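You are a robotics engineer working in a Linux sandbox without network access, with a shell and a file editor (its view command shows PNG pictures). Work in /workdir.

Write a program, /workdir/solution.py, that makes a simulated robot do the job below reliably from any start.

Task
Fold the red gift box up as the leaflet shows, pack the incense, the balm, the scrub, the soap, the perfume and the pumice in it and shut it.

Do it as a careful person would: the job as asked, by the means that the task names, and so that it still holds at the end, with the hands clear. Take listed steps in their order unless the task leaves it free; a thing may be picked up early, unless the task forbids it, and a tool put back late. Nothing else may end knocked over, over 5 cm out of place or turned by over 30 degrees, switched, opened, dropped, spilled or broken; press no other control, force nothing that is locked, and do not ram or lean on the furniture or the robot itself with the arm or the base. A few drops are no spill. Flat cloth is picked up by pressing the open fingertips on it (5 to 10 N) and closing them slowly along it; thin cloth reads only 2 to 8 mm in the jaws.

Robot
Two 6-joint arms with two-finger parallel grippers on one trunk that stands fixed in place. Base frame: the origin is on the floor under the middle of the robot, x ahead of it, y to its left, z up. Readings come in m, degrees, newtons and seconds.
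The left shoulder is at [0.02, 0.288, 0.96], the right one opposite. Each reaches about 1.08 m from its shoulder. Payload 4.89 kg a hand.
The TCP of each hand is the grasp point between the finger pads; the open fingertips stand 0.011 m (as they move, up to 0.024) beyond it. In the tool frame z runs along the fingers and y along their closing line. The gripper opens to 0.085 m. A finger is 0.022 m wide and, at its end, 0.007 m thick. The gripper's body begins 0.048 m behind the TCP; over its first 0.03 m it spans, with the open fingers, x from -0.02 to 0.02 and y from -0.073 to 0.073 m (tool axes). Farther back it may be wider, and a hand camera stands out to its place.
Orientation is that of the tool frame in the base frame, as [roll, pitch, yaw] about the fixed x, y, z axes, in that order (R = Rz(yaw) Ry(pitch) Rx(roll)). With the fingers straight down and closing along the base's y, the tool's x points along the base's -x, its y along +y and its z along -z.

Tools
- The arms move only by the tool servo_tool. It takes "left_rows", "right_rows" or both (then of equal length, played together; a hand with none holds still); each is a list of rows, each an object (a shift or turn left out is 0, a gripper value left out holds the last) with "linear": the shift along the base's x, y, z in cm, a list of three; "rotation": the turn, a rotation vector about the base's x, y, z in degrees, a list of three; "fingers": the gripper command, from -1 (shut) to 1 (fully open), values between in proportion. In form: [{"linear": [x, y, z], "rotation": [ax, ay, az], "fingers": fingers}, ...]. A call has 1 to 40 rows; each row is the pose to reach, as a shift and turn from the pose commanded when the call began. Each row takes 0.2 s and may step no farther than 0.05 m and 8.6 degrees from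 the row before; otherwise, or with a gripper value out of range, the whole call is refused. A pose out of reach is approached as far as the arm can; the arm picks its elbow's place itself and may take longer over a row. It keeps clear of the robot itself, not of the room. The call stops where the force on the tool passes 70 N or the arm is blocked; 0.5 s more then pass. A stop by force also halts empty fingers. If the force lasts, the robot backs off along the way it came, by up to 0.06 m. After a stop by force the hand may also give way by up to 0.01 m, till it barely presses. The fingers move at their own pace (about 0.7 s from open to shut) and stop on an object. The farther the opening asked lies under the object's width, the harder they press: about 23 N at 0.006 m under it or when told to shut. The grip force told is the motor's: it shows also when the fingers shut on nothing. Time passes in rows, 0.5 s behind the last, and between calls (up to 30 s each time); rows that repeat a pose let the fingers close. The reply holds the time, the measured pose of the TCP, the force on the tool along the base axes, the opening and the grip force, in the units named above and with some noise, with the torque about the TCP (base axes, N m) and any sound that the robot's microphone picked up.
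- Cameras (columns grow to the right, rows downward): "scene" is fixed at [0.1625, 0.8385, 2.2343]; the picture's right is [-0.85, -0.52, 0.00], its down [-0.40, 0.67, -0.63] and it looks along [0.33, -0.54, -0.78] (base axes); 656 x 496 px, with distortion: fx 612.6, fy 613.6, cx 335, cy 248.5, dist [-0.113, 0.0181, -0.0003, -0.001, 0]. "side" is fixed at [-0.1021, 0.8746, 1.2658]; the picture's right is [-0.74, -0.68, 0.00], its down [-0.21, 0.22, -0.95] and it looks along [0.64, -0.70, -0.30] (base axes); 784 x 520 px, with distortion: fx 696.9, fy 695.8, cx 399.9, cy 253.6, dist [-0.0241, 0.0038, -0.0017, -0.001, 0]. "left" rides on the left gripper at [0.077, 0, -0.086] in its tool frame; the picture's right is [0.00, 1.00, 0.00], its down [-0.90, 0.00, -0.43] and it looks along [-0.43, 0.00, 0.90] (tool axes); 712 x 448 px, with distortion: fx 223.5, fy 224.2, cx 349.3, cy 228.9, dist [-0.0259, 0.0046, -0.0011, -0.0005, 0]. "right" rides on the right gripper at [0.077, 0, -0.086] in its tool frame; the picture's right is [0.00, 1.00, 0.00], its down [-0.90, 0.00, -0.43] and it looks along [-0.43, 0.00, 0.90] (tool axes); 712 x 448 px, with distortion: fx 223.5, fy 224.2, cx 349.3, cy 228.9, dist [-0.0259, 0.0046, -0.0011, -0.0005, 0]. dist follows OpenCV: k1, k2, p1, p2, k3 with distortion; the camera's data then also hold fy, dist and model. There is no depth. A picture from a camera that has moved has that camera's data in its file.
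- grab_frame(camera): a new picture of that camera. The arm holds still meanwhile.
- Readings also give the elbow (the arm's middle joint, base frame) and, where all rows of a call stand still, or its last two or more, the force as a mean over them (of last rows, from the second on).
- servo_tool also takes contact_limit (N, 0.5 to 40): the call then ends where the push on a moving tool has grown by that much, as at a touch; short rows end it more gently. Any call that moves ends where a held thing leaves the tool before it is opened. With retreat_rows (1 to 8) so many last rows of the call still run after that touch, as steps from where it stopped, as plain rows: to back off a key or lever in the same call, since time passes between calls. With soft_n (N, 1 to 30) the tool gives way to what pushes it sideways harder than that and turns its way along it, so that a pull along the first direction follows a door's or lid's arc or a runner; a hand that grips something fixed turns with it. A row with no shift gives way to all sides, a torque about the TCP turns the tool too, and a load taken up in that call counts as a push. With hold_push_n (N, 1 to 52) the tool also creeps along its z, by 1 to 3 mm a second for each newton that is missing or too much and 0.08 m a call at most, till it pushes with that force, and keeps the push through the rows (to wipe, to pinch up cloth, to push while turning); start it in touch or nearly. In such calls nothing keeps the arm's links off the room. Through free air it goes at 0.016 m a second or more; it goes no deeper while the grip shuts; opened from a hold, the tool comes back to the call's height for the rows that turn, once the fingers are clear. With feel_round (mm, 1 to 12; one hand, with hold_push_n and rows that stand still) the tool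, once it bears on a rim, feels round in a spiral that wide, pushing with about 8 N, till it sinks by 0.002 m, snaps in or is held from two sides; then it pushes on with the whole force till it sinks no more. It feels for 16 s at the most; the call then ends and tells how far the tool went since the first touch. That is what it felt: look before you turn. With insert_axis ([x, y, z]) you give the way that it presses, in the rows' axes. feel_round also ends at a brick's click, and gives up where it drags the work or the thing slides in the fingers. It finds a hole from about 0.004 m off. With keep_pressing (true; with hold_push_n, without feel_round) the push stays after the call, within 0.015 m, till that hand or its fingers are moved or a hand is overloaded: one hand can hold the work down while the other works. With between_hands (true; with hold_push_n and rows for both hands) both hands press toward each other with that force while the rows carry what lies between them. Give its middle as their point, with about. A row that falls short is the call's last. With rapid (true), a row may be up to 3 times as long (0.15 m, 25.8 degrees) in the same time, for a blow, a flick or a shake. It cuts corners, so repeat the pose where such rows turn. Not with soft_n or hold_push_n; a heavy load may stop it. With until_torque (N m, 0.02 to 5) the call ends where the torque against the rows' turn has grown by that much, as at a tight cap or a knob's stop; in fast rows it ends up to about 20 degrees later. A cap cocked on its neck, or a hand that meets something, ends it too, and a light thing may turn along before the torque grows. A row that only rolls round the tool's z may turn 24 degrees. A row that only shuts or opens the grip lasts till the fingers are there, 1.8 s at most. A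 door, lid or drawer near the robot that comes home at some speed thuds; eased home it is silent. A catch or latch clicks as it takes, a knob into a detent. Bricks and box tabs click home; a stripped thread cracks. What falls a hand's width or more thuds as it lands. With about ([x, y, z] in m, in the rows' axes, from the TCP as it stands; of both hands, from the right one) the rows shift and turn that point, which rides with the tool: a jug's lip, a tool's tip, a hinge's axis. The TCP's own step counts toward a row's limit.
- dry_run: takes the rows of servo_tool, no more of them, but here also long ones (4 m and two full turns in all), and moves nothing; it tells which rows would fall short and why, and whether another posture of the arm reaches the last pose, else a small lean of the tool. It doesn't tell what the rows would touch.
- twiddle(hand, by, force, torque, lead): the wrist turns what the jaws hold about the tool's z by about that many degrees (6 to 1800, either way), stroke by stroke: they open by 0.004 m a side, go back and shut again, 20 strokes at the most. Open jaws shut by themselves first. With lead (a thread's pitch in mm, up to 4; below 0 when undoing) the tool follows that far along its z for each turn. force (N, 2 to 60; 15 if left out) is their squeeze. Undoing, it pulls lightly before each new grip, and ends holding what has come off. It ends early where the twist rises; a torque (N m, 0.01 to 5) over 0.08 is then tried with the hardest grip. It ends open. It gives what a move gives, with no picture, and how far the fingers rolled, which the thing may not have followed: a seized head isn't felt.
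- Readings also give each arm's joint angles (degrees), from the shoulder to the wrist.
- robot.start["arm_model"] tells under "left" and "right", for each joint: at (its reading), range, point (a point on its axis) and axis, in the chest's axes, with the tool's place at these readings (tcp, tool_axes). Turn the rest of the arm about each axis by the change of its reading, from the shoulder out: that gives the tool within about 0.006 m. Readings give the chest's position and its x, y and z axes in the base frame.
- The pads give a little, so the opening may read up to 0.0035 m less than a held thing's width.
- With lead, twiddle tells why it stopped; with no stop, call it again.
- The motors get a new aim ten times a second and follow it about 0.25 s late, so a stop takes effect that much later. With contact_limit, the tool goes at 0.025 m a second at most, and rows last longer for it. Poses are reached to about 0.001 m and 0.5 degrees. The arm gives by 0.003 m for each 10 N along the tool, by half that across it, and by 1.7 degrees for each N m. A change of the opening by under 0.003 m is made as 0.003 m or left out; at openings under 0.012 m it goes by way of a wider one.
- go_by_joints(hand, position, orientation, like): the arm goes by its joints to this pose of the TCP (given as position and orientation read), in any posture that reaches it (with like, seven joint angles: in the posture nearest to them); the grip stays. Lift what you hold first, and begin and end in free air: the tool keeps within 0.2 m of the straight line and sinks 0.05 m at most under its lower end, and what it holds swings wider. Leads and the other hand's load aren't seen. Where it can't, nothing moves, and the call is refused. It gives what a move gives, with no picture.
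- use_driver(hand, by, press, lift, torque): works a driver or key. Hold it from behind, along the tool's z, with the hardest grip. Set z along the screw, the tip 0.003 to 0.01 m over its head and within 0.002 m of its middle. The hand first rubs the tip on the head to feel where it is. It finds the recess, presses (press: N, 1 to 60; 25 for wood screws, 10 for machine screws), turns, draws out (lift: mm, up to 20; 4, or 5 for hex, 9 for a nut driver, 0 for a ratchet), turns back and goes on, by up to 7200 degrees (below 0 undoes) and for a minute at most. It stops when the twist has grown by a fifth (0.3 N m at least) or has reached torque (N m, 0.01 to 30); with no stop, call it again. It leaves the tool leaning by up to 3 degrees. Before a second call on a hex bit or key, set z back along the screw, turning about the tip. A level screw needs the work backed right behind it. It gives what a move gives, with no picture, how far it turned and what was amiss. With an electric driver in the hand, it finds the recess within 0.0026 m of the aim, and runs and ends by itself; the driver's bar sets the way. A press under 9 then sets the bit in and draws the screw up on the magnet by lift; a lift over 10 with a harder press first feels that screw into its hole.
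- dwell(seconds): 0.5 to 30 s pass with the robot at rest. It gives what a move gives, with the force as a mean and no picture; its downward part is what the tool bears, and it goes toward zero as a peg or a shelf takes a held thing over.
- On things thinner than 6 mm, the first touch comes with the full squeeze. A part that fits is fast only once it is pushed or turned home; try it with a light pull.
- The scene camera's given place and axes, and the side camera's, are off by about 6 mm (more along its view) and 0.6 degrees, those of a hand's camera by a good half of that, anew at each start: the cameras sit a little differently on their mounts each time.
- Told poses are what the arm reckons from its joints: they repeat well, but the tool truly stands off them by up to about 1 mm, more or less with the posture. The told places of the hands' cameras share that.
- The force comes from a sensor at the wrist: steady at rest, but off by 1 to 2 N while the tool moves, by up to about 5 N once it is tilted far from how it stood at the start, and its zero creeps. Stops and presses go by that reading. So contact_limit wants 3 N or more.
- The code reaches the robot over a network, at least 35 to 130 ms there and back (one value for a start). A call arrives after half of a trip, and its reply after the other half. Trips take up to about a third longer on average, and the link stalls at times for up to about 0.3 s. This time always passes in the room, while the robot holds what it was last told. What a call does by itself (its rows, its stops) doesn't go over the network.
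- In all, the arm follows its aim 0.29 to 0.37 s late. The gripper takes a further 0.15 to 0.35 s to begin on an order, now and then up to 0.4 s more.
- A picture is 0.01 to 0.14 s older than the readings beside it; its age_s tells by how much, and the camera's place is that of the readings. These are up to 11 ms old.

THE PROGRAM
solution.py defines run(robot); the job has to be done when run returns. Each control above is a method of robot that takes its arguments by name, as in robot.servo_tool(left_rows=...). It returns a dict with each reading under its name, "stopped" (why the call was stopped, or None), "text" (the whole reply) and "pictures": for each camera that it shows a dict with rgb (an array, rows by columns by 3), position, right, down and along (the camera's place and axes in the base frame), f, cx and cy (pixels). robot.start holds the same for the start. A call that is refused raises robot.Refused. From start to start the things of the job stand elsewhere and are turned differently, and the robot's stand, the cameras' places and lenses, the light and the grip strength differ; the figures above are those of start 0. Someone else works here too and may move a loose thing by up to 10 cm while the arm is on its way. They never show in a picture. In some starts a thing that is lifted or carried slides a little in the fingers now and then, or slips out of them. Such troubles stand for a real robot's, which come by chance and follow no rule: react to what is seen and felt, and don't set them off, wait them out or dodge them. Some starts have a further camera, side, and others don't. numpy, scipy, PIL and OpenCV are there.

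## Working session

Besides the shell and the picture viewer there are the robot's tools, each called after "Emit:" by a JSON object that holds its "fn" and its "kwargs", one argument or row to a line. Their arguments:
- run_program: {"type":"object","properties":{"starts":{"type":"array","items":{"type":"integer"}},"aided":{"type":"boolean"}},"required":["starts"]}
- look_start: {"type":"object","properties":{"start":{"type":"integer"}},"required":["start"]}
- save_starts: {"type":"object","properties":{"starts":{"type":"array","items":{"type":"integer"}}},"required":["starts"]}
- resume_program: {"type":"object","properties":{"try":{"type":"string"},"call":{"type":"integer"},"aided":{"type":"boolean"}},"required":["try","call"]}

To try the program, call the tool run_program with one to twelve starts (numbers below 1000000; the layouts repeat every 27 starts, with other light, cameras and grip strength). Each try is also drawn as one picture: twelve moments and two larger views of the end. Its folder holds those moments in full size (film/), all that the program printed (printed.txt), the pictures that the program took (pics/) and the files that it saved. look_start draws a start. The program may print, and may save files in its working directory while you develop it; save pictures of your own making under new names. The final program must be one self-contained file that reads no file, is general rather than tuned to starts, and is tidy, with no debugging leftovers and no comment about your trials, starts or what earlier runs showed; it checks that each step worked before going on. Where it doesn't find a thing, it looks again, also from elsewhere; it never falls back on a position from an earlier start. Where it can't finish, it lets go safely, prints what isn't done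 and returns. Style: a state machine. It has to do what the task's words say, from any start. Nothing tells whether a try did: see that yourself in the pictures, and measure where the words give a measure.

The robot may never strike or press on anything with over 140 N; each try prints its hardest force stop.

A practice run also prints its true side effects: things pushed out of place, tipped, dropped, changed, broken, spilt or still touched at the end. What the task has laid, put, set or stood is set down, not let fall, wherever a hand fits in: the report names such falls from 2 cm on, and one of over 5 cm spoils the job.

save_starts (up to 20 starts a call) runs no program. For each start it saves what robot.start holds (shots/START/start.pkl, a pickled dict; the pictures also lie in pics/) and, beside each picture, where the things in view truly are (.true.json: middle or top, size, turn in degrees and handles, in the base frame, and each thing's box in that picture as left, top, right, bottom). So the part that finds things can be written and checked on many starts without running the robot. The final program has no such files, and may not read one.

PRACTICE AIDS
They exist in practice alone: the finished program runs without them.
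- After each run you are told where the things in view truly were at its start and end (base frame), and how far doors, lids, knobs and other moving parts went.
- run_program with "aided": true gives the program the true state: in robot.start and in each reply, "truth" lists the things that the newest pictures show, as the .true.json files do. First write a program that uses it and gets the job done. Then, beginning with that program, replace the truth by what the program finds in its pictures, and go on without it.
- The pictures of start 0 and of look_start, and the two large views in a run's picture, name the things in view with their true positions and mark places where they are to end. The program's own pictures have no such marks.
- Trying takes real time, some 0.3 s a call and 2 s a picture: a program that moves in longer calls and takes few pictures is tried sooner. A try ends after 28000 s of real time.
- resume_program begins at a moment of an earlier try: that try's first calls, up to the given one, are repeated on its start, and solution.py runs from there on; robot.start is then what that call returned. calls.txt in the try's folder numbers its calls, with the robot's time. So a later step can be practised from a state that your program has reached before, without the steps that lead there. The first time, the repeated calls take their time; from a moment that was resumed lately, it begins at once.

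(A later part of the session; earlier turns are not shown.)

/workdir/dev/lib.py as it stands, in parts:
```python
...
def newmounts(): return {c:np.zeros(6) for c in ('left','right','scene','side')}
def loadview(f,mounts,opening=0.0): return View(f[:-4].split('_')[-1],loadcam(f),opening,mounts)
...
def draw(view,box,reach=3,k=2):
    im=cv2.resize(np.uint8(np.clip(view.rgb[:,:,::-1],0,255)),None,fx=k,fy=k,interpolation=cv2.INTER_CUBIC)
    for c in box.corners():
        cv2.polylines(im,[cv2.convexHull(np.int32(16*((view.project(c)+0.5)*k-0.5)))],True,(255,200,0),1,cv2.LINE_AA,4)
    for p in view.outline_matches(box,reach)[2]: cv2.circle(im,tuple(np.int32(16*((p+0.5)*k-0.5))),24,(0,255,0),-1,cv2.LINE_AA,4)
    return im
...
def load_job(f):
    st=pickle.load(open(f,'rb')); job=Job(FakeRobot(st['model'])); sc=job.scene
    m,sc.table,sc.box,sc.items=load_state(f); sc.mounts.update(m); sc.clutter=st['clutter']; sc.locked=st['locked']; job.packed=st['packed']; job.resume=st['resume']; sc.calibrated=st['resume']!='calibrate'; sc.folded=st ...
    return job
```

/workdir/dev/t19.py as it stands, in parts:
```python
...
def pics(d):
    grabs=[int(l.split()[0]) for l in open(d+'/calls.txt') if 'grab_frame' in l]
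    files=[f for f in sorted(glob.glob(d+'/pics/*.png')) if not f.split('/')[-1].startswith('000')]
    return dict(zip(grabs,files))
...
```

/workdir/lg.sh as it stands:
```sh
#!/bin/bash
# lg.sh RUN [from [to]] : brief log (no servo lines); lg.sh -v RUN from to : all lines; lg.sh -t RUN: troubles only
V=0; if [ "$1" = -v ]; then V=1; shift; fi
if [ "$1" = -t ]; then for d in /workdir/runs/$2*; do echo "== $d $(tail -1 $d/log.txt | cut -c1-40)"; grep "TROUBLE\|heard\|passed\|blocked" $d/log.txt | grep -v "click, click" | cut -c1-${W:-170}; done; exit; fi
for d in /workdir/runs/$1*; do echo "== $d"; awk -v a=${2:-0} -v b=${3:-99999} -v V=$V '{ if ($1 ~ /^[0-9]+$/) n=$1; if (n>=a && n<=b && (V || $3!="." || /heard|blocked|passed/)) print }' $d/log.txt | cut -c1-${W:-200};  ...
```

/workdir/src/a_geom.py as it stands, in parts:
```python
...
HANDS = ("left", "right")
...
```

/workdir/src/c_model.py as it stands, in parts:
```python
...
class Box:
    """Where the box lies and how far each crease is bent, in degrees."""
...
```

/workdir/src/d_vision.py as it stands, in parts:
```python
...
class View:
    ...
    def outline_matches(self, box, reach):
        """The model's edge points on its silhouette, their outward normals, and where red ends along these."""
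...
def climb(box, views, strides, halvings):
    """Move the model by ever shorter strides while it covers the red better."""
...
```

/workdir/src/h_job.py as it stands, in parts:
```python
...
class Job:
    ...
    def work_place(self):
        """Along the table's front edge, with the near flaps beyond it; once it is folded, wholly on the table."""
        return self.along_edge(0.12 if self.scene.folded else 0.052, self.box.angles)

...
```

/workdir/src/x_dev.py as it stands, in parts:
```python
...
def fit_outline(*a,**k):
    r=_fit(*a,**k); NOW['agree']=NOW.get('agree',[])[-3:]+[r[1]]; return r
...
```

Emit:
{"fn": "run_program", "kwargs": {
  "starts": [18,12,19,14,20,23,3,7],
  "aided": true
}}

```text
start 18: the program ran to its end; ended at 1036 s after 465 calls; force stops 0; side effects: none; picture: runs/049_start18/film.png
truly, at the start (base frame, m): red gift box middle [0.759, -0.079, 0.741], turned 180.0 degrees; incense middle [0.832, 0.234, 0.751], turned 176.0 degrees; red gift box inside top [0.758, -0.08, 0.743], turned 180.0 degrees; balm middle [0.958, 0.229, 0.751], turned 142.0 degrees; scrub middle [0.768, 0.16, 0.751], turned 143.0 degrees; soap middle [0.728, -0.611, 0.75], turned 157.0 degrees; perfume middle [0.709, -0.472, 0.751], turned 85.0 degrees; pumice middle [0.809, -0.472, 0.749], turned -106.0 degrees; red gift box right lid wing middle [0.641, -0.288, 0.741], turned to 0.0 degrees (shut 90.0, open 0.0); red gift box lid flap middle [0.756, -0.382, 0.741], turned to 0.0 degrees (shut 90.0, open 0.0); red gift box right back ear middle [0.632, -0.183, 0.741], turned to 0.0 degrees (shut 90.0, open 0.0); red gift box lid middle [0.757, -0.286, 0.741], turned to 0.0 degrees (shut 90.0, open 0.0); red gift box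 back wall middle [0.758, -0.185, 0.741], turned to -0.0 degrees (shut 90.0, open 0.0); red gift box right side middle [0.632, -0.078, 0.741], turned to 0.0 degrees (shut 90.0, open 0.0); red gift box left lid wing middle [0.873, -0.29, 0.741], turned to 0.0 degrees (shut 90.0, open 0.0); red gift box left back ear middle [0.884, -0.185, 0.741], turned to 0.0 degrees (shut 90.0, open 0.0)
truly, at the end (base frame, m): red gift box middle [0.701, 0.04, 0.741], turned -180.0 degrees; incense middle [0.755, 0.015, 0.754], turned -4.0 degrees; red gift box inside top [0.701, 0.038, 0.743], turned -180.0 degrees; balm middle [0.7, 0.007, 0.754], turned -39.0 degrees; scrub middle [0.646, 0.016, 0.754], turned -42.0 degrees; soap middle [0.749, 0.071, 0.753], turned -90.0 degrees; perfume middle [0.7, 0.07, 0.754], turned 90.0 degrees; pumice middle [0.651, 0.072, 0.752], turned -90.0 degrees; red gift box wall top middle [0.701, 0.118, 0.79], turned to 91.2 degrees (shut 90.0, open 0.0); red gift box front wall middle [0.701, 0.121, 0.766], turned to 89.4 degrees (shut 90.0, open 0.0); red gift box lid flap middle [0.701, 0.11, 0.77], turned to 86.9 degrees (shut 90.0, open 0.0); red gift box inner wall middle [0.701, 0.114, 0.766], turned to 87.9 degrees (shut 90.0, open 0.0); red gift box left front ear middle [0.773, 0.118, 0.766], turned to 89.6 degrees (shut 90.0, open 0.0); red gift box right front ear middle [0.628, 0.118, 0.766], turned to 89.6 degrees (shut 90.0, open 0.0)
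truly, parts that move: red gift box right lid wing turns from 90 (shut) to 0 (open) degrees: 0 at the start, 0 to 172 on the way, 89.7 at the end; red gift box lid flap turns from 90 (shut) to 0 (open) degrees: 0 at the start, 0 to 105.5 on the way, 86.9 at the end; red gift box right back ear turns from 90 (shut) to 0 (open) degrees: 0 at the start, -29.8 to 164.6 on the way, 89.4 at the end; red gift box lid turns from 90 (shut) to 0 (open) degrees: 0 at the start, -0.7 to 92.8 on the way, 92.8 at the end; red gift box back wall turns from 90 (shut) to 0 (open) degrees: -0 at the start, -0 to 90.5 on the way, 87.4 at the end; red gift box right side turns from 90 (shut) to 0 (open) degrees: 0 at the start, 0 to 147.8 on the way, 89.5 at the end; red gift box left lid wing turns from 90 (shut) to 0 (open) degrees: 0 at the start, 0 to 172 on the way, 91.3 at the end; red gift box left back ear turns from 90 (shut) to 0 (open) degrees: 0 at the start, -18.6 to 169.9 on the way, 89.5 at the end
Done: the box is folded, packed and shut.

start 12: the program ran to its end; ended at 1054 s after 459 calls; force stops 0; side effects: none; picture: runs/049_start12/film.png
truly, at the start (base frame, m): red gift box middle [0.79, 0.013, 0.741], turned 172.0 degrees; incense middle [0.667, 0.267, 0.751], turned 55.0 degrees; red gift box inside top [0.79, 0.011, 0.743], turned 172.0 degrees; balm middle [0.867, 0.275, 0.751], turned -132.0 degrees; scrub middle [0.829, 0.376, 0.751], turned -58.0 degrees; soap middle [0.63, -0.366, 0.75], turned 133.0 degrees; perfume middle [0.947, -0.225, 0.751], turned -126.0 degrees; pumice middle [0.757, -0.391, 0.749], turned -38.0 degrees; red gift box inner wall middle [0.813, 0.173, 0.741], turned to -0.0 degrees (shut 90.0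, open 0.0); red gift box right front ear middle [0.681, 0.137, 0.741], turned to -0.0 degrees (shut 90.0, open 0.0); red gift box wall top middle [0.809, 0.146, 0.741], turned to -0.0 degrees (shut 90.0, open 0.0); red gift box right lid wing middle [0.645, -0.179, 0.741], turned to 0.0 degrees (shut 90.0, open 0.0); red gift box front wall middle [0.805, 0.118, 0.741], turned to -0.0 degrees (shut 90.0, open 0.0); red gift box lid flap middle [0.746, -0.288, 0.741], turned to 0.0 degrees (shut 90.0, open 0.0); red gift box lid middle [0.76, -0.192, 0.741], turned to 0.0 degrees (shut 90.0, open 0.0); red gift box right back ear middle [0.65, -0.074, 0.741], turned to 0.0 degrees (shut 90.0, open 0.0)
truly, at the end (base frame, m): red gift box middle [0.7, 0.039, 0.741], turned -180.0 degrees; incense middle [0.757, 0.016, 0.754], turned -124.0 degrees; red gift box inside top [0.7, 0.037, 0.743], turned -180.0 degrees; balm middle [0.701, 0.008, 0.754], turned 47.0 degrees; scrub middle [0.647, 0.016, 0.754], turned 123.0 degrees; soap middle [0.75, 0.073, 0.753], turned -90.0 degrees; perfume middle [0.7, 0.07, 0.754], turned -90.0 degrees; pumice middle [0.651, 0.073, 0.752], turned 90.0 degrees; red gift box wall top middle [0.7, 0.118, 0.79], turned to 91.0 degrees (shut 90.0, open 0.0); red gift box front wall middle [0.7, 0.121, 0.766], turned to 89.4 degrees (shut 90.0, open 0.0); red gift box lid flap middle [0.7, 0.109, 0.77], turned to 86.9 degrees (shut 90.0, open 0.0); red gift box inner wall middle [0.7, 0.114, 0.766], turned to 88.1 degrees (shut 90.0, open 0.0); red gift box left front ear middle [0.772, 0.118, 0.765], turned to 89.6 degrees (shut 90.0, open 0.0); red gift box right front ear middle [0.628, 0.117, 0.766], turned to 89.6 degrees (shut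 90.0, open 0.0)
truly, parts that move: red gift box inner wall turns from 90 (shut) to 0 (open) degrees: -0 at the start, -0 to 110.9 on the way, 88.1 at the end; red gift box right front ear turns from 90 (shut) to 0 (open) degrees: -0 at the start, -34.9 to 166.7 on the way, 89.6 at the end; red gift box wall top turns from 90 (shut) to 0 (open) degrees: -0 at the start, -0 to 95 on the way, 91 at the end; red gift box right lid wing turns from 90 (shut) to 0 (open) degrees: 0 at the start, 0 to 172 on the way, 91.2 at the end; red gift box front wall turns from 90 (shut) to 0 (open) degrees: -0 at the start, -0 to 90.8 on the way, 89.4 at the end; red gift box lid flap turns from 90 (shut) to 0 (open) degrees: 0 at the start, 0 to 107.2 on the way, 86.9 at the end; red gift box lid turns from 90 (shut) to 0 (open) degrees: 0 at the start, -0.7 to 92.7 on the way, 92.7 at the end; red gift box right back ear turns from 90 (shut) to 0 (open) degrees: 0 at the start, -34.8 to 165.7 on the way, 89.4 at the end
Trouble in sliding the box to where it is worked on: the box's outline is not where the red is
Trouble in raising the back wall: the box lies away from its place
Done: the box is folded, packed and shut.

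start 19: the program ran to its end; ended at 1031 s after 469 calls; force stops 0; side effects: none; picture: runs/049_start19/film.png
truly, at the start (base frame, m): red gift box middle [0.827, 0.004, 0.741], turned 166.0 degrees; incense middle [0.992, 0.246, 0.751], turned 44.0 degrees; red gift box inside top [0.827, 0.003, 0.743], turned 166.0 degrees; balm middle [0.643, 0.414, 0.751], turned 149.0 degrees; scrub middle [0.787, 0.406, 0.751], turned 14.0 degrees; soap middle [0.794, -0.378, 0.75], turned 30.0 degrees; perfume middle [0.871, -0.474, 0.751], turned -130.0 degrees; pumice middle [0.678, -0.383, 0.749], turned -122.0 degrees; red gift box right front ear middle [0.731, 0.139, 0.741], turned to -0.0 degrees (shut 90.0, open 0.0); red gift box lid flap middle [0.753, -0.29, 0.741], turned to 0.0 degrees (shut 90.0, open 0.0); red gift box right lid wing middle [0.663, -0.171, 0.741], turned to 0.0 degrees (shut 90.0, open 0.0); red gift box lid middle [0.777, -0.197, 0.741], turned to 0.0 degrees (shut 90.0, open 0.0); red gift box right side middle [0.705, 0.035, 0.741], turned to 0.0 degrees (shut 90.0, open 0.0); red gift box left lid wing middle [0.888, -0.228, 0.741], turned to 0.0 degrees (shut 90.0, open 0.0); red gift box back wall middle [0.801, -0.099, 0.741], turned to -0.0 degrees (shut 90.0, open 0.0); red gift box right back ear middle [0.679, -0.067, 0.741], turned to 0.0 degrees (shut 90.0, open 0.0)
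truly, at the end (base frame, m): red gift box middle [0.7, 0.039, 0.741], turned 180.0 degrees; incense middle [0.752, 0.014, 0.754], turned -135.0 degrees; red gift box inside top [0.7, 0.037, 0.743], turned 180.0 degrees; balm middle [0.699, 0.006, 0.754], turned -30.0 degrees; scrub middle [0.643, 0.015, 0.754], turned -166.0 degrees; soap middle [0.748, 0.072, 0.753], turned 90.0 degrees; perfume middle [0.698, 0.068, 0.754], turned -90.0 degrees; pumice middle [0.649, 0.072, 0.752], turned -90.0 degrees; red gift box wall top middle [0.7, 0.117, 0.79], turned to 90.9 degrees (shut 90.0, open 0.0); red gift box front wall middle [0.7, 0.12, 0.766], turned to 89.4 degrees (shut 90.0, open 0.0); red gift box lid flap middle [0.7, 0.109, 0.77], turned to 87.0 degrees (shut 90.0, open 0.0); red gift box inner wall middle [0.7, 0.113, 0.766], turned to 88.3 degrees (shut 90.0, open 0.0); red gift box left front ear middle [0.773, 0.117, 0.766], turned to 89.6 degrees (shut 90.0, open 0.0); red gift box right front ear middle [0.628, 0.117, 0.766], turned to 89.6 degrees (shut 90.0, open 0.0)
truly, parts that move: red gift box right front ear turns from 90 (shut) to 0 (open) degrees: -0 at the start, -29.3 to 168 on the way, 89.6 at the end; red gift box lid flap turns from 90 (shut) to 0 (open) degrees: 0 at the start, 0 to 106.8 on the way, 87 at the end; red gift box right lid wing turns from 90 (shut) to 0 (open) degrees: 0 at the start, 0 to 172 on the way, 90.2 at the end; red gift box lid turns from 90 (shut) to 0 (open) degrees: 0 at the start, -0.7 to 92.6 on the way, 92.6 at the end; red gift box right side turns from 90 (shut) to 0 (open) degrees: 0 at the start, 0 to 147.7 on the way, 89.5 at the end; red gift box left lid wing turns from 90 (shut) to 0 (open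) degrees: 0 at the start, 0 to 172 on the way, 94.4 at the end; red gift box back wall turns from 90 (shut) to 0 (open) degrees: -0 at the start, -0.1 to 90.5 on the way, 87.4 at the end; red gift box right back ear turns from 90 (shut) to 0 (open) degrees: 0 at the start, -29.3 to 167.6 on the way, 89.4 at the end
Done: the box is folded, packed and shut.

start 14: the program ran to its end; ended at 1152 s after 499 calls; force stops 0; side effects: none; picture: runs/049_start14/film.png
truly, at the start (base frame, m): red gift box middle [0.785, 0.004, 0.741], turned -169.0 degrees; incense middle [0.863, 0.314, 0.751], turned 130.0 degrees; red gift box inside top [0.786, 0.002, 0.743], turned -169.0 degrees; balm middle [0.695, 0.3, 0.751], turned 11.0 degrees; scrub middle [0.77, 0.268, 0.751], turned 143.0 degrees; soap middle [0.786, -0.415, 0.75], turned -86.0 degrees; perfume middle [0.651, -0.388, 0.751], turned 168.0 degrees; pumice middle [1.039, -0.283, 0.749], turned 81.0 degrees; red gift box right front ear middle [0.641, 0.084, 0.741], turned to -0.0 degrees (shut 90.0, open 0.0); red gift box right lid wing middle [0.713, -0.225, 0.741], turned to 0.0 degrees (shut 90.0, open 0.0); red gift box inner wall middle [0.754, 0.162, 0.741], turned to -0.0 degrees (shut 90.0, open 0.0); red gift box wall top middle [0.759, 0.135, 0.741], turned to -0.0 degrees (shut 90.0, open 0.0); red gift box lid flap middle [0.845, -0.294, 0.741], turned to 0.0 degrees (shut 90.0, open 0.0); red gift box front wall middle [0.764, 0.108, 0.741], turned to -0.0 degrees (shut 90.0, open 0.0); red gift box right back ear middle [0.683, -0.125, 0.741], turned to 0.0 degrees (shut 90.0, open 0.0); red gift box lid middle [0.826, -0.199, 0.741], turned to 0.0 degrees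 (shut 90.0, open 0.0)
truly, at the end (base frame, m): red gift box middle [0.701, 0.04, 0.741], turned 180.0 degrees; incense middle [0.754, 0.018, 0.754], turned -49.0 degrees; red gift box inside top [0.701, 0.039, 0.743], turned 180.0 degrees; balm middle [0.699, 0.01, 0.754], turned -170.0 degrees; scrub middle [0.645, 0.018, 0.754], turned -36.0 degrees; soap middle [0.75, 0.075, 0.753], turned 89.0 degrees; perfume middle [0.7, 0.072, 0.754], turned -90.0 degrees; pumice middle [0.651, 0.074, 0.752], turned -90.0 degrees; red gift box wall top middle [0.701, 0.119, 0.79], turned to 90.7 degrees (shut 90.0, open 0.0); red gift box front wall middle [0.701, 0.122, 0.766], turned to 89.4 degrees (shut 90.0, open 0.0); red gift box lid flap middle [0.701, 0.111, 0.77], turned to 86.9 degrees (shut 90.0, open 0.0); red gift box inner wall middle [0.701, 0.115, 0.766], turned to 88.4 degrees (shut 90.0, open 0.0); red gift box left front ear middle [0.773, 0.119, 0.766], turned to 89.6 degrees (shut 90.0, open 0.0); red gift box right front ear middle [0.629, 0.119, 0.766], turned to 89.6 degrees (shut 90.0, open 0.0)
truly, parts that move: red gift box right front ear turns from 90 (shut) to 0 (open) degrees: -0 at the start, -30.3 to 166 on the way, 89.6 at the end; red gift box right lid wing turns from 90 (shut) to 0 (open) degrees: 0 at the start, 0 to 172 on the way, 91.4 at the end; red gift box inner wall turns from 90 (shut) to 0 (open) degrees: -0 at the start, -0 to 111 on the way, 88.4 at the end; red gift box wall top turns from 90 (shut) to 0 (open) degrees: -0 at the start, -0 to 95 on the way, 90.7 at the end; red gift box lid flap turns from 90 (shut) to 0 (open) degrees: 0 at the start, 0 to 105.9 on the way, 86.9 at the end; red gift box front wall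 turns from 90 (shut) to 0 (open) degrees: -0 at the start, -0.1 to 90.9 on the way, 89.4 at the end; red gift box right back ear turns from 90 (shut) to 0 (open) degrees: 0 at the start, -30.3 to 166.9 on the way, 89.4 at the end; red gift box lid turns from 90 (shut) to 0 (open) degrees: 0 at the start, -0.7 to 92.8 on the way, 92.8 at the end
Trouble in raising the back wall: the box lies away from its place
Done: the box is folded, packed and shut.

start 20: the program ran to its end; ended at 1320 s after 577 calls; force stops 0; side effects: none; picture: runs/049_start20/film.png
truly, at the start (base frame, m): red gift box middle [0.836, -0.113, 0.741], turned 138.0 degrees; incense middle [0.972, 0.343, 0.751], turned -54.0 degrees; red gift box inside top [0.834, -0.114, 0.743], turned 138.0 degrees; balm middle [0.887, 0.324, 0.751], turned -111.0 degrees; scrub middle [0.757, 0.288, 0.751], turned -94.0 degrees; soap middle [0.857, -0.429, 0.75], turned -8.0 degrees; perfume middle [0.804, -0.508, 0.751], turned 154.0 degrees; pumice middle [1.029, -0.258, 0.749], turned -88.0 degrees; red gift box lid flap middle [0.632, -0.338, 0.741], turned to 0.0 degrees (shut 90.0, open 0.0); red gift box lid middle [0.697, -0.267, 0.741], turned to -0.0 degrees (shut 90.0, open 0.0); red gift box right lid wing middle [0.609, -0.192, 0.741], turned to 0.0 degrees (shut 90.0, open 0.0); red gift box left lid wing middle [0.781, -0.347, 0.741], turned to 0.0 degrees (shut 90.0, open 0.0); red gift box back wall middle [0.764, -0.192, 0.741], turned to -0.0 degrees (shut 90.0, open 0.0); red gift box right back ear middle [0.671, -0.107, 0.741], turned to 0.0 degrees (shut 90.0, open 0.0); red gift box left back ear middle [0.858, -0.276, 0.741], turned to 0.0 degrees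 (shut 90.0, open 0.0)
truly, at the end (base frame, m): red gift box middle [0.755, 0.039, 0.741], turned -180.0 degrees; incense middle [0.807, 0.016, 0.754], turned 127.0 degrees; red gift box inside top [0.755, 0.037, 0.743], turned -180.0 degrees; balm middle [0.753, 0.007, 0.754], turned 69.0 degrees; scrub middle [0.7, 0.015, 0.754], turned 85.0 degrees; soap middle [0.804, 0.073, 0.753], turned 90.0 degrees; perfume middle [0.755, 0.07, 0.754], turned -89.0 degrees; pumice middle [0.705, 0.072, 0.752], turned -89.0 degrees; red gift box wall top middle [0.754, 0.117, 0.79], turned to 91.0 degrees (shut 90.0, open 0.0); red gift box front wall middle [0.754, 0.12, 0.766], turned to 89.4 degrees (shut 90.0, open 0.0); red gift box lid flap middle [0.754, 0.109, 0.77], turned to 86.9 degrees (shut 90.0, open 0.0); red gift box right front ear middle [0.682, 0.117, 0.766], turned to 89.6 degrees (shut 90.0, open 0.0); red gift box inner wall middle [0.754, 0.113, 0.766], turned to 88.1 degrees (shut 90.0, open 0.0); red gift box left front ear middle [0.826, 0.117, 0.766], turned to 89.6 degrees (shut 90.0, open 0.0)
truly, parts that move: red gift box lid flap turns from 90 (shut) to 0 (open) degrees: 0 at the start, 0 to 106.5 on the way, 86.9 at the end; red gift box lid turns from 90 (shut) to 0 (open) degrees: -0 at the start, -0.6 to 92.7 on the way, 92.7 at the end; red gift box right lid wing turns from 90 (shut) to 0 (open) degrees: 0 at the start, 0 to 172 on the way, 90.2 at the end; red gift box left lid wing turns from 90 (shut) to 0 (open) degrees: 0 at the start, 0 to 172 on the way, 91.5 at the end; red gift box back wall turns from 90 (shut) to 0 (open) degrees: -0 at the start, -0 to 90.5 on the way, 87.4 at the end; red gift box right back ear turns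 from 90 (shut) to 0 (open) degrees: 0 at the start, -30.3 to 167.2 on the way, 89.4 at the end; red gift box left back ear turns from 90 (shut) to 0 (open) degrees: 0 at the start, -18.1 to 167 on the way, 89.5 at the end; red gift box right side turns from 90 (shut) to 0 (open) degrees: 0 at the start, 0 to 148 on the way, 89.5 at the end
Done: the box is folded, packed and shut.

start 23: the program ran to its end; ended at 1036 s after 452 calls; force stops 0; side effects: none; picture: runs/049_start23/film.png
truly, at the start (base frame, m): red gift box middle [0.829, 0.105, 0.741], turned 160.0 degrees; incense middle [0.774, 0.347, 0.751], turned -160.0 degrees; red gift box inside top [0.828, 0.103, 0.743], turned 160.0 degrees; balm middle [1.056, 0.421, 0.751], turned -161.0 degrees; scrub middle [0.963, 0.375, 0.751], turned 1.0 degrees; soap middle [0.788, -0.381, 0.75], turned -81.0 degrees; perfume middle [0.681, -0.384, 0.751], turned 118.0 degrees; pumice middle [0.759, -0.277, 0.749], turned 38.0 degrees; red gift box lid flap middle [0.722, -0.18, 0.741], turned to 0.0 degrees (shut 90.0, open 0.0); red gift box lid middle [0.756, -0.089, 0.741], turned to 0.0 degrees (shut 90.0, open 0.0); red gift box left lid wing middle [0.863, -0.133, 0.741], turned to 0.0 degrees (shut 90.0, open 0.0); red gift box right lid wing middle [0.646, -0.052, 0.741], turned to 0.0 degrees (shut 90.0, open 0.0)
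truly, at the end (base frame, m): red gift box middle [0.753, 0.039, 0.741], turned -180.0 degrees; incense middle [0.807, 0.016, 0.754], turned 23.0 degrees; red gift box inside top [0.753, 0.037, 0.743], turned -180.0 degrees; balm middle [0.751, 0.008, 0.754], turned -149.0 degrees; scrub middle [0.699, 0.015, 0.754], turned -179.0 degrees; soap middle [0.803, 0.073, 0.753], turned 90.0 degrees; perfume middle [0.754, 0.07, 0.754], turned -90.0 degrees; pumice middle [0.705, 0.072, 0.752], turned 90.0 degrees; red gift box wall top middle [0.753, 0.118, 0.79], turned to 92.2 degrees (shut 90.0, open 0.0); red gift box front wall middle [0.753, 0.121, 0.766], turned to 89.4 degrees (shut 90.0, open 0.0); red gift box lid flap middle [0.753, 0.109, 0.77], turned to 86.9 degrees (shut 90.0, open 0.0); red gift box right front ear middle [0.68, 0.117, 0.766], turned to 89.6 degrees (shut 90.0, open 0.0); red gift box inner wall middle [0.753, 0.114, 0.766], turned to 87.0 degrees (shut 90.0, open 0.0); red gift box left front ear middle [0.825, 0.118, 0.766], turned to 89.6 degrees (shut 90.0, open 0.0)
truly, parts that move: red gift box lid flap turns from 90 (shut) to 0 (open) degrees: 0 at the start, 0 to 105.1 on the way, 86.9 at the end; red gift box lid turns from 90 (shut) to 0 (open) degrees: 0 at the start, -0.6 to 92.8 on the way, 92.8 at the end; red gift box left lid wing turns from 90 (shut) to 0 (open) degrees: 0 at the start, 0 to 172 on the way, 90.7 at the end; red gift box right lid wing turns from 90 (shut) to 0 (open) degrees: 0 at the start, 0 to 172 on the way, 91 at the end; red gift box right front ear turns from 90 (shut) to 0 (open) degrees: -0 at the start, -31.8 to 167.2 on the way, 89.6 at the end; red gift box back wall turns from 90 (shut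) to 0 (open) degrees: 0 at the start, -0.1 to 90.5 on the way, 87.4 at the end; red gift box right side turns from 90 (shut) to 0 (open) degrees: 0 at the start, 0 to 148.4 on the way, 89.7 at the end; red gift box right back ear turns from 90 (shut) to 0 (open) degrees: 0 at the start, -31.7 to 167.7 on the way, 89.4 at the end
Done: the box is folded, packed and shut.

start 3: the program ran to its end; ended at 1019 s after 455 calls; force stops 0; side effects: none; picture: runs/049_start3/film.png
truly, at the start (base frame, m): red gift box middle [0.755, 0.047, 0.741], turned -175.0 degrees; incense middle [1.02, 0.349, 0.751], turned 4.0 degrees; red gift box inside top [0.755, 0.045, 0.743], turned -175.0 degrees; balm middle [0.828, 0.366, 0.751], turned 72.0 degrees; scrub middle [0.908, 0.261, 0.751], turned 23.0 degrees; soap middle [0.93, -0.348, 0.75], turned -129.0 degrees; perfume middle [0.732, -0.415, 0.751], turned -44.0 degrees; pumice middle [0.83, -0.407, 0.749], turned -4.0 degrees; red gift box right lid wing middle [0.658, -0.173, 0.741], turned to 0.0 degrees (shut 90.0, open 0.0); red gift box lid flap middle [0.782, -0.256, 0.741], turned to 0.0 degrees (shut 90.0, open 0.0); red gift box right back ear middle [0.639, -0.069, 0.741], turned to 0.0 degrees (shut 90.0, open 0.0); red gift box lid middle [0.773, -0.159, 0.741], turned to 0.0 degrees (shut 90.0, open 0.0); red gift box right front ear middle [0.62, 0.143, 0.741], turned to -0.0 degrees (shut 90.0, open 0.0); red gift box inner wall middle [0.741, 0.208, 0.741], turned to -0.0 degrees (shut 90.0, open 0.0); red gift box back wall middle [0.764, -0.059, 0.741], turned to -0.0 degrees (shut 90.0, open 0.0); red gift box wall top middle [0.743, 0.181, 0.741], turned to -0.0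 degrees (shut 90.0, open 0.0)
truly, at the end (base frame, m): red gift box middle [0.754, 0.038, 0.741], turned 180.0 degrees; incense middle [0.81, 0.015, 0.754], turned -173.0 degrees; red gift box inside top [0.754, 0.036, 0.743], turned 180.0 degrees; balm middle [0.752, 0.007, 0.754], turned -116.0 degrees; scrub middle [0.699, 0.015, 0.754], turned -157.0 degrees; soap middle [0.803, 0.071, 0.753], turned -91.0 degrees; perfume middle [0.754, 0.068, 0.754], turned 90.0 degrees; pumice middle [0.705, 0.071, 0.752], turned 90.0 degrees; red gift box wall top middle [0.754, 0.116, 0.79], turned to 91.3 degrees (shut 90.0, open 0.0); red gift box front wall middle [0.754, 0.12, 0.766], turned to 89.4 degrees (shut 90.0, open 0.0); red gift box right front ear middle [0.682, 0.117, 0.766], turned to 89.6 degrees (shut 90.0, open 0.0); red gift box lid flap middle [0.754, 0.108, 0.77], turned to 86.9 degrees (shut 90.0, open 0.0); red gift box inner wall middle [0.754, 0.113, 0.766], turned to 87.9 degrees (shut 90.0, open 0.0); red gift box left front ear middle [0.826, 0.116, 0.766], turned to 89.6 degrees (shut 90.0, open 0.0)
truly, parts that move: red gift box right lid wing turns from 90 (shut) to 0 (open) degrees: 0 at the start, 0 to 172 on the way, 89.6 at the end; red gift box lid flap turns from 90 (shut) to 0 (open) degrees: 0 at the start, 0 to 105.1 on the way, 86.9 at the end; red gift box right back ear turns from 90 (shut) to 0 (open) degrees: 0 at the start, -32.5 to 165 on the way, 89.4 at the end; red gift box lid turns from 90 (shut) to 0 (open) degrees: 0 at the start, -0.6 to 92.7 on the way, 92.7 at the end; red gift box right front ear turns from 90 (shut) to 0 (open) degrees: -0 at the start, -32.5 to 167.1 on the way, 89.6 at the end; red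 gift box inner wall turns from 90 (shut) to 0 (open) degrees: -0 at the start, -0 to 111.1 on the way, 87.9 at the end; red gift box back wall turns from 90 (shut) to 0 (open) degrees: -0 at the start, -0.1 to 90.5 on the way, 87.4 at the end; red gift box wall top turns from 90 (shut) to 0 (open) degrees: -0 at the start, -0 to 95 on the way, 91.3 at the end
Trouble in packing the six things: the soap is not between the fingers
Done: the box is folded, packed and shut.

start 7: the program ran to its end; ended at 1133 s after 499 calls; force stops 0; side effects: none; picture: runs/049_start7/film.png
truly, at the start (base frame, m): red gift box middle [0.815, -0.179, 0.741], turned -166.0 degrees; incense middle [0.722, 0.241, 0.751], turned -93.0 degrees; red gift box inside top [0.816, -0.181, 0.743], turned -166.0 degrees; balm middle [0.836, 0.18, 0.751], turned -24.0 degrees; scrub middle [0.931, 0.117, 0.751], turned -1.0 degrees; soap middle [0.756, -0.56, 0.75], turned 129.0 degrees; perfume middle [0.921, -0.574, 0.751], turned 175.0 degrees; pumice middle [0.634, -0.37, 0.749], turned -2.0 degrees; red gift box right back ear middle [0.718, -0.312, 0.741], turned to 0.0 degrees (shut 90.0, open 0.0); red gift box right lid wing middle [0.753, -0.411, 0.741], turned to 0.0 degrees (shut 90.0, open 0.0); red gift box right side middle [0.693, -0.209, 0.741], turned to 0.0 degrees (shut 90.0, open 0.0); red gift box right front ear middle [0.668, -0.105, 0.741], turned to -0.0 degrees (shut 90.0, open 0.0); red gift box inner wall middle [0.777, -0.022, 0.741], turned to -0.0 degrees (shut 90.0, open 0.0); red gift box wall top middle [0.784, -0.049, 0.741], turned to -0.0 degrees (shut 90.0, open 0.0); red gift box front wall middle [0.79, -0.076, 0.741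], turned to -0.0 degrees (shut 90.0, open 0.0); red gift box back wall middle [0.841, -0.282, 0.741], turned to -0.0 degrees (shut 90.0, open 0.0)
truly, at the end (base frame, m): red gift box middle [0.702, 0.04, 0.741], turned 180.0 degrees; incense middle [0.756, 0.018, 0.754], turned 85.0 degrees; red gift box inside top [0.702, 0.038, 0.743], turned 180.0 degrees; balm middle [0.701, 0.009, 0.754], turned 156.0 degrees; scrub middle [0.647, 0.017, 0.754], turned 178.0 degrees; soap middle [0.751, 0.075, 0.753], turned -90.0 degrees; perfume middle [0.701, 0.072, 0.754], turned -90.0 degrees; pumice middle [0.653, 0.075, 0.752], turned 90.0 degrees; red gift box wall top middle [0.702, 0.119, 0.79], turned to 90.9 degrees (shut 90.0, open 0.0); red gift box front wall middle [0.702, 0.122, 0.766], turned to 89.4 degrees (shut 90.0, open 0.0); red gift box lid flap middle [0.702, 0.11, 0.77], turned to 87.0 degrees (shut 90.0, open 0.0); red gift box inner wall middle [0.702, 0.115, 0.766], turned to 88.2 degrees (shut 90.0, open 0.0); red gift box left front ear middle [0.774, 0.118, 0.766], turned to 89.6 degrees (shut 90.0, open 0.0); red gift box right front ear middle [0.63, 0.119, 0.766], turned to 89.6 degrees (shut 90.0, open 0.0)
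truly, parts that move: red gift box right back ear turns from 90 (shut) to 0 (open) degrees: 0 at the start, -33 to 165.9 on the way, 89.4 at the end; red gift box right lid wing turns from 90 (shut) to 0 (open) degrees: 0 at the start, 0 to 172 on the way, 90.3 at the end; red gift box right side turns from 90 (shut) to 0 (open) degrees: 0 at the start, 0 to 148.7 on the way, 89.5 at the end; red gift box right front ear turns from 90 (shut) to 0 (open) degrees: -0 at the start, -33 to 167.7 on the way, 89.6 at the end; red gift box inner wall turns from 90 (shut) to 0 (open) degrees: -0 at the start, -0 to 110.8 on the way, 88.2 at the end; red gift box wall top turns from 90 (shut) to 0 (open) degrees: -0 at the start, -0.1 to 95 on the way, 90.9 at the end; red gift box front wall turns from 90 (shut) to 0 (open) degrees: -0 at the start, -0 to 90.8 on the way, 89.4 at the end; red gift box back wall turns from 90 (shut) to 0 (open) degrees: -0 at the start, -0.1 to 90.5 on the way, 87.4 at the end
Trouble in packing the six things: the soap is not between the fingers
Done: the box is folded, packed and shut.
```

```bash
cd /workdir; ./lg.sh -t 049; W=150 ./lg.sh 049_start12 0 75 | grep -v "^   *[a-z]"; for d in runs/049*; do echo $d; grep "slip_under<fold_overhang" $d/log.txt | sed -n 2p | cut -c1-110;  grep -A3 "slip_under<lower_tray" $d/log.txt | cut -c1-130 | grep -v "views_from"; grep "floor=" $d/log.txt | awk '{for(i=1;i<=NF;i++) if($i ~ /^err/){s=""; for(j=i;j<=NF;j++) s=s" "$j; print "     ",$1,s}}' | sed -n '1~3p' | cut -c1-110; done 2>&1 | head -70
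```

```text
== /workdir/runs/049_start12  459  1054 STATE -> None 
  49   104 TROUBLE align the box's outline is not where the red is -> align
 203   453 TROUBLE back_wall the box lies away from its place -> survey
== /workdir/runs/049_start14  499  1152 STATE -> None 
 244   545 TROUBLE back_wall the box lies away from its place -> survey
== /workdir/runs/049_start18  465  1036 STATE -> None 
== /workdir/runs/049_start19  469  1031 STATE -> None 
== /workdir/runs/049_start20  577  1320 STATE -> None 
== /workdir/runs/049_start23  452  1036 STATE -> None 
== /workdir/runs/049_start3  455  1018 STATE -> None 
 366   825 TROUBLE pack the soap is not between the fingers -> survey
== /workdir/runs/049_start7  499  1133 STATE -> None 
 411   937 TROUBLE pack the soap is not between the fingers -> survey
== /workdir/runs/049_start12
   9    17 track 2 [0.7856 0.0122 0.7402] -98.6 err [-4.4 -0.8  0.2] -0.16 n302 mv 0.5  
  12    21 track 2 [0.7927 0.0161 0.7402] -98.2 err [2.7 3.1 0.2] 0.12 n205 mv 9.6  
  13    21 items 19.6s table 0.7402 0.580 [-0.555  0.648] 
  13    21 STATE -> clear 
  16    37 sight incense [0.668 0.267 0.74 ] 0 s0.80 err [1. 0.] 0 uv [ 0.159 -0.231  0.   ] 0.8s
  16    37 hover incense (Grasp(hand='left', spin=180, lean=0, width=0.045, upright=True), 0.022) 6.5s
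  16    37 spot [0.6698 0.3251 0.7402] 0 0.4s
  26    57 set incense {'name': 'incense', 'centre': [0.669, 0.325, 0.751], 'size': [0.045, 0.045, 0.022], 'yaw': 55.0, 'tilt': 0, 'foot_top_z': [0.74
  26    57 STATE -> survey 
  29    60 track 2 [0.7856 0.0122 0.7402] -98.6 err [-4.4 -0.7  0.2] -0.25 n301 mv 9.6  
  32    63 track 2 [0.7925 0.0159 0.7402] -98.2 err [2.5 2.9 0.2] 0.11 n191 mv 9.3  
  33    63 items 13.5s table 0.7402 0.580 [-0.555  0.648] 
  33    63 STATE -> align {}
  49   104 TROUBLE align the box's outline is not where the red is -> align
  49   104 STATE -> calibrate 
  68   135 track 2 [0.6418 0.0399 0.7402] -90.0 err [0.8 0.3 0.2] 0.01 n162 mv 0.3  
  68   135 STATE -> align {'left': [0.2, -4.9, 0.3, 0.7, -0.1, -3.4], 'right': [1.3, 2.3, 2.4, 0.4, 4.3, 9.4]}
  68   135 STATE -> far_side 
  73   146 track 1 [0.6422 0.0405 0.7402] -90.1 err [1.  0.5 0.2] -0.18 n79 mv 0.8  
runs/049_start12
 226   501   . slip_under<fold_overhang r F[ 0.  0. -0.] w0.0  
 303   713   . slip_under<lower_tray r F[ 0.  0. -1.] w0.0  
 304   716   . lower_tray<tray_down l F[-0.  1.  0.] w0.0 r F[-0.  0. -1.] w0.0 box[0.636, 0.039, 0.741] -180.0 t0 
 305   718   . lower_tray<tray_down r F[ 0.  0. -0.] w0.0  
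      240  err [2. 1.6 0.2] -0.36 n[10, 84, 85, 84] mv 0.5 floor=0
      272  err [2.5 2.5 0.2] -0.44 n[18, 60, 31, 60] mv 1.6 floor=30 back wall=0/30 near wing=93/91
      301  err [2.3 2.8 0.2] -0.24 n[0, 25, 11, 25] mv 1.9 floor=30 back wall=0/30
runs/049_start14
 267   594   . slip_under<fold_overhang r F[-0.  2. -0.] w0.0  
 344   807   . slip_under<lower_tray r F[ 1.  2. -0.] w0.0  
 345   811   . lower_tray<tray_down l F[-1. -0. -0.] w0.0 r F[1. 1. 0.] w0.0 box[0.635, 0.039, 0.741] -180.0 t0 
 346   812   . lower_tray<tray_down r F[1. 2. 0.] w0.0  
      281  err [1.2 1.7 0.1] -0.15 n[0, 86, 85, 86] mv 0.9 floor=30 back wall=0/30
      314  err [1.9 2.4 0.1] -0.48 n[13, 63, 18, 63] mv 0.6 floor=30 back wall=0/30 near wing=93/92
      342  err [0.8 2.1 0.1] -0.13 n[0, 31, 31, 31] mv 0.4 floor=30 back wall=0/30
runs/049_start18
 233   498   . slip_under<fold_overhang r F[2. 1. 1.] w0.0  
 312   706   . slip_under<lower_tray r F[ 2.  1. -1.] w0.0  
 313   709   . lower_tray<tray_down l F[0. 0. 0.] w0.0 r F[ 1.  2. -1.] w0.0 box[0.643, 0.037, 0.741] 180.0 t0 
 314   710   . lower_tray<tray_down r F[ 2.  1. -1.] w0.0  
      247  err [2. 1.3 1.1] -0.31 n[0, 82, 81, 82] mv 2.1 floor=30 back wall=0/30
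      280  err [1.5 2.3 1.1] -0.30 n[0, 76, 30, 76] mv 2.1 floor=30 back wall=0/30 near wing=94/91 1.0s
      310  err [1.6 2.1 1.1] -0.27 n[0, 61, 27, 61] mv 1.9 floor=30 back wall=0/30
runs/049_start19
 232   488   . slip_under<fold_overhang r F[ 0.  1. -1.] w0.0  
 311   694   . slip_under<lower_tray r F[-2.  2. -1.] w0.0  
 312   698   . lower_tray<tray_down l F[-0. -2.  0.] w0.0 r F[-1.  2. -1.] w0.0 box[0.642, 0.04, 0.741] -180.0 t0 
 313   699   . lower_tray<tray_down r F[-2.  2. -1.] w0.0  
      246  err [ 0.8 1.7 -0.1] -0.22 n[0, 83, 82, 83] mv 1.0 floor=30 back wall=0/30
      279  err [ 1.5 2.1 -0.1] -0.39 n[17, 78, 28, 78] mv 1.3 floor=30 back wall=0/30 near wing=94/91
      309  err [ 0.1 1.9 -0.1] -0.08 n[0, 37, 18, 37] mv 0.4 floor=30 back wall=0/30
runs/049_start20
 343   762   . slip_under<fold_overhang r F[0. 3. 1.] w0.0  
 422   978   . slip_under<lower_tray r F[ 1. -2.  2.] w0.0  
 423   982   . lower_tray<tray_down l F[ 1.  1. -0.] w0.0 r F[ 1. -2.  3.] w0.0 box[0.695, 0.039, 0.741] -179.0 t0 
 424   983   . lower_tray<tray_down r F[ 1. -2.  3.] w0.0  
      357  err [ 0.6 2.1 -0.5] -0.27 n[0, 83, 83, 83] mv 1.0 floor=30 back wall=0/30
      390  err [-1.3 2.3 -0.5] 0.44 n[17, 69, 21, 69] mv 1.3 floor=30 back wall=0/30 near wing=94/91 2.3s
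      420  err [ 0.5 1.9 -0.5] -0.33 n[0, 39, 35, 39] mv 0.6 floor=30 back wall=0/30
runs/049_start23
 217   483   . slip_under<fold_overhang r F[0. 1. 0.] w0.0  
 296   693   . slip_under<lower_tray r F[-0.  1. -0.] w0.0  
 297   697   . lower_tray<tray_down l F[-0.  0.  2.] w0.0 r F[0. 1. 0.] w0.0 box[0.687, 0.042, 0.741] -179.0 t0 
 298   698   . lower_tray<tray_down r F[1. 0. 0.] w0.0  
      231  err [1.4 1.8 0.1] -0.29 n[0, 85, 85, 85] mv 0.8 floor=30 inner wall=90/85 back wall=0/30
      264  err [1.7 2. 0.1] -0.26 n[6, 57, 23, 57] mv 1.8 floor=30 inner wall=90/85 back wall=0/30 near wing=9
      294  err [1.8 0.5 0.1] -0.33 n[0, 25, 30, 25] mv 0.7 floor=0 inner wall=90/85
runs/049_start3
 204   439   . slip_under<fold_overhang r F[-3.  3. -0.] w0.0  
 282   647   . slip_under<lower_tray r F[ 1.  0. -1.] w0.0  
 283   650   . lower_tray<tray_down l F[-0.  0. -1.] w0.0 r F[ 0.  0. -0.] w0.0 box[0.688, 0.04, 0.741] -179.0 t0 
 284   652   . lower_tray<tray_down r F[ 0. -0. -0.] w0.0  
      218  err [3. 1.8 0.1] -0.50 n[0, 87, 19, 87] mv 1.5 floor=30 back wall=0/30
      250  err [3.4 2.8 0.1] -0.67 n[7, 59, 18, 59] mv 1.2 floor=30 back wall=0/30 near wing=93/91
      280  err [3.5 2.1 0.1] -0.76 n[0, 25, 13, 25] mv 4.6 floor=30 back wall=0/30
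runs/049_start7
 248   543   . slip_under<fold_overhang r F[ 1.  2. -0.] w0.0  
 327   753   . slip_under<lower_tray r F[ 0. -2.  0.] w0.0  
 328   757   . lower_tray<tray_down l F[2. 1. 0.] w0.0 r F[-0. -1. -1.] w0.0 box[0.642, 0.036, 0.741] -180.0 t0 
 329   758   . lower_tray<tray_down r F[-1. -2.  1.] w0.0  
      262  err [ 1.3 1.8 -0.4] -0.16 n[0, 85, 84, 85] mv 0.5 floor=30 back wall=0/30
      295  err [-0. 2.6 -0.4] -0.05 n[7, 49, 16, 49] mv 3.1 floor=30 back wall=0/30 near wing=96/91
      325  err [ 3.1 2.6 -0.4] -0.54 n[0, 22, 9, 22] mv 4.1 floor=30 back wall=0/30 near wing=96/91
```

```bash
cd /workdir && cat dev/lib.py; sed -n 1,25p dev/t19.py; W=150 ./lg.sh -v 049_start12 34 50; ls runs/049_start12/pics | head -40 | tr '\n' ' '
```

```text
import sys,glob,json,time
sys.path.insert(0,'/workdir/dev')
from base import loadcam
for f in sorted(glob.glob('/workdir/src/[a-h]_*.py')): exec(compile(open(f).read(),f,'exec'))
np.set_printoptions(precision=4,suppress=True,linewidth=200)
def newmounts(): return {c:np.zeros(6) for c in ('left','right','scene','side')}
def loadview(f,mounts,opening=0.0): return View(f[:-4].split('_')[-1],loadcam(f),opening,mounts)
def shot_truth(s):
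    T={}
    for f in glob.glob(f'/workdir/shots/{s%27}/pics/*.true.json'):
        d=json.load(open(f))
        for t in (d if isinstance(d,list) else d['things']): T[t['name'].replace('red gift box ','').replace('red gift ','')]=t
    return T
PIV={'right side':(.1015,0),'left side':(-.1015,0),'right front ear':(.1266,-.0783),'left front ear':(-.1266,-.0783),'right back ear':(.1266,.0783),'left back ear':(-.1266,.0783),'front wall':(0,-.0815),'wall top':(0,-.1306),'inner wall':(0,-.1374),'back wall':(0,.0815),'lid':(0,.1305),'lid flap':(0,.2835),'right lid wing':(.097,.2072),'left lid wing':(-.097,.2072)}
def true_box(T):
    b=T['box']; a=np.radians(b['yaw']); c=np.array(b['centre'][:2])
    N=[n for n in PIV if n in T and T[n]['pivot'][2]<0.7445]
    P=np.array([(0,0)]+[PIV[n] for n in N]); Q=np.array([c]+[T[n]['pivot'][:2] for n in N])
    res=lambda x: np.r_[(P@turn(UP,np.degrees(x[2]))[:2,:2].T+x[:2]-Q).ravel(),0.06*(x[2]-a)]
    x=least_squares(res,np.r_[c,a]).x
    return Box([x[0],x[1],0.74],np.degrees(x[2])+90)
def draw(view,box,reach=3,k=2):
    im=cv2.resize(np.uint8(np.clip(view.rgb[:,:,::-1],0,255)),None,fx=k,fy=k,interpolation=cv2.INTER_CUBIC)
    for c in box.corners():
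        cv2.polylines(im,[cv2.convexHull(np.int32(16*((view.project(c)+0.5)*k-0.5)))],True,(255,200,0),1,cv2.LINE_AA,4)
    for p in view.outline_matches(box,reach)[2]: cv2.circle(im,tuple(np.int32(16*((p+0.5)*k-0.5))),24,(0,255,0),-1,cv2.LINE_AA,4)
    return im
S12=(0,1,4,7,8,9,14,16,19,20,24,26)
import pickle
def load_state(f):
    st=pickle.load(open(f,'rb')); m=newmounts(); m.update(st['mounts']); tab=Table.__new__(Table); vars(tab).update(st['table'])
    return m,tab,Box(*st['box']),{k:Item(*v) for k,v in st['items'].items()}
class FakeRobot:
    Refused=RuntimeError
    def __init__(s,model):
        s.start=pickle.load(open('/workdir/shots/0/start.pkl','rb')); s.start['arm_model']=model
def load_job(f):
    st=pickle.load(open(f,'rb')); job=Job(FakeRobot(st['model'])); sc=job.scene
    m,sc.table,sc.box,sc.items=load_state(f); sc.mounts.update(m); sc.clutter=st['clutter']; sc.locked=st['locked']; job.packed=st['packed']; job.resume=st['resume']; sc.calibrated=st['resume']!='calibrate'; sc.folded=st.get('folded',st['resume'] in ('pack','shut'))
    return job
from lib import *
from multiprocessing import Pool
def pics(d):
    grabs=[int(l.split()[0]) for l in open(d+'/calls.txt') if 'grab_frame' in l]
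    files=[f for f in sorted(glob.glob(d+'/pics/*.png')) if not f.split('/')[-1].startswith('000')]
    return dict(zip(grabs,files))
def one(d):
    F=pics(d); S=[f for f in sorted(glob.glob(d+'/state_*.pkl')) if pickle.load(open(f,'rb'))['state']=='shut']
    if not S: return d,''
    job=load_job(S[0]); n=int(S[0][-7:-4]); sc=job.scene; views=[loadview(F[k],sc.mounts) for k in sorted(F) if k>n][:2]
    table=sc.table; colours=[Colours(v,table,sc.box) for v in views]; low, high = (table.edge, table.ends[0]), (table.edge + 0.6, table.ends[1]); o=[]
    t=time.time()
    for name in KINDS:
        a=find_item(name,colours,low,high,table.z,[i.p for i in sc.items.values() if i.name!=name]); b=find_item(name,colours,low,high,table.z,[sc.box.at(u,v) for u in np.arange(-.09,.1,.03) for v in np.arange(-.075,.08,.03)])
        o.append('%s %.2f(%d) out %.2f'%(name[:2],a.score,1000*np.linalg.norm((a.p-sc.items[name].p)[:2]),b.score))
    return d[-7:],' | '.join(o)+' %.1fs'%(time.time()-t)
if __name__=='__main__':
    with Pool(4) as p:
        for r in p.imap(one,sorted(glob.glob('/workdir/runs/04[45]_*'))): print(*r)
== /workdir/runs/049_start12
  34    77   . over<drag l F[-1. -0. -0.] w0.0  
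  35    78   . touch<press l F[-0.  0.  1.] w0.0  row 5 (left hand): TOUCH as much
  36    80   . lean_on<press l F[1. 0. 5.] w0.0  
  37    81   . lean_on<press l F[ 2. -0.  8.] w0.0  
  38    83   . lean_on<press l F[ 2. -0.  8.] w0.0  
  39    84   . lean_on<press l F[ 2. -0. 10.] w0.0  
  40    88   . over<drag r F[ 0. -0.  0.] w0.0  
  41    90   . touch<press r F[-0.  0.  1.] w0.0 box[0.79, 0.013, 0.742] 172.0 t0 row 5 (right hand): TOUCH as muc
  42    91   . press_again<touch l F[ 3. -1. 11.] w0.0 box[0.79, 0.013, 0.741] 172.0 t0 
  43    92   . lean_on<press r F[0. 0. 6.] w0.0  
  44    94   . lean_on<press r F[1. 1. 8.] w0.0  
  45    99   . slide<drag l F[-5. -0. 11.] w0.0 r F[-4.  0.  8.] w0.0 box[0.643, 0.039, 0.742] 180.0 t0 
  46   100   . drag<align l F[-1. -0. -1.] w0.0 r F[-0. -0.  1.] w0.0 box[0.641, 0.04, 0.742] 180.0 t0 
  47   104   . views_from<locate l F[-0. -0. -0.] w0.0 r F[-0. -0.  0.] w0.0  
  49   104 TROUBLE align the box's outline is not where the red is -> align
  49   104 STATE -> calibrate 
  50   109   . views_from<calibrate l F[-0. -1. -1.] w0.0 r F[-0.  0.  0.] w0.0  
000_left.json 000_left.png 000_right.json 000_right.png 000_scene.json 000_scene.png 000_side.json 000_side.png 002_left.json 002_left.png 003_right.json 003_right.png 014_left.json 014_left.png 015_right.json 015_right.png 016_scene.json 016_scene.png 020_left.json 020_left.png 036_left.json 036_left.png 037_right.json 037_right.png 040_left.json 040_left.png 041_right.json 041_right.png 042_scene.json 042_scene.png 063_left.json 063_left.png 064_right.json 064_right.png 066_left.json 066_left.png 067_right.json 067_right.png 070_left.json 070_left.png 
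```

```bash
cd /workdir/dev && sed -i "s/sc.folded=st.get('folded'/sc.rocks=st.get('rocks',False); sc.folded=st.get('folded'/" lib.py && cat > t22.py <<'P'
from t19 import *
d='/workdir/runs/049_start12'; F=pics(d); job=load_job(d+'/state_033.pkl'); sc=job.scene
V=[loadview(F[k],sc.mounts) for k in (48,49)]
goal=job.work_place(); true=Box([0.641,0.04,0.74],-90)
st={"x": 0.02, "y": 0.02, "heading": 5}
for b in (goal,climb(goal,V,st,3),true):
    r,n=fit_outline(b,V,{"x": 0.01, "y": 0.01, "heading": 2},slack=3); print(b.origin,b.heading,'->',r.origin,r.heading,n,[len(v.outline_matches(r,k)[0]) for v in V for k in (2,6,12)])
    r,n=fit_outline(b,V,{"x": 0.01, "y": 0.01, "heading": 2},HANDS); print('   cams',r.origin,r.heading,n); sc.mounts.update(newmounts())
ims=[draw(v,true,6,1) for v in V]
d='/workdir/runs/049_start7'; F=pics(d); job=load_job(d+'/'+[f.split('/')[-1] for f in sorted(glob.glob(d+'/state_*')) if pickle.load(open(f,'rb'))['state']=='tray_down'][0]); sc=job.scene
ks=[k for k in sorted(F) if 316<k<=325]; print(ks)
ims+=[draw(loadview(F[k],sc.mounts),sc.box,3,1) for k in ks[-3:]]
ims+=[np.zeros_like(ims[0])]*(6-len(ims))
cv2.imwrite('a.png',np.vstack([np.hstack(ims[i:i+2]) for i in (0,2,4)]))
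P
python3 t22.py
```

```text
[0.6318 0.04   0.7402] -90.0 -> [0.6411 0.0393 0.7402] -90.03510436917715 36 [61, 84, 84, 18, 59, 82]
   cams [0.6415 0.0366 0.7402] -90.12781344019048 162
[0.6418 0.035  0.7402] -90.0 -> [0.641  0.0389 0.7402] -89.86566342801005 35 [61, 84, 84, 19, 72, 83]
   cams [0.6419 0.0358 0.7402] -90.13181974168748 162
[0.641 0.04  0.74 ] -90 -> [0.637  0.0375 0.74  ] -90.58056685195011 38 [39, 84, 84, 8, 59, 82]
   cams [0.6418 0.0367 0.74  ] -90.13105956826278 162
[318, 319, 325]
```

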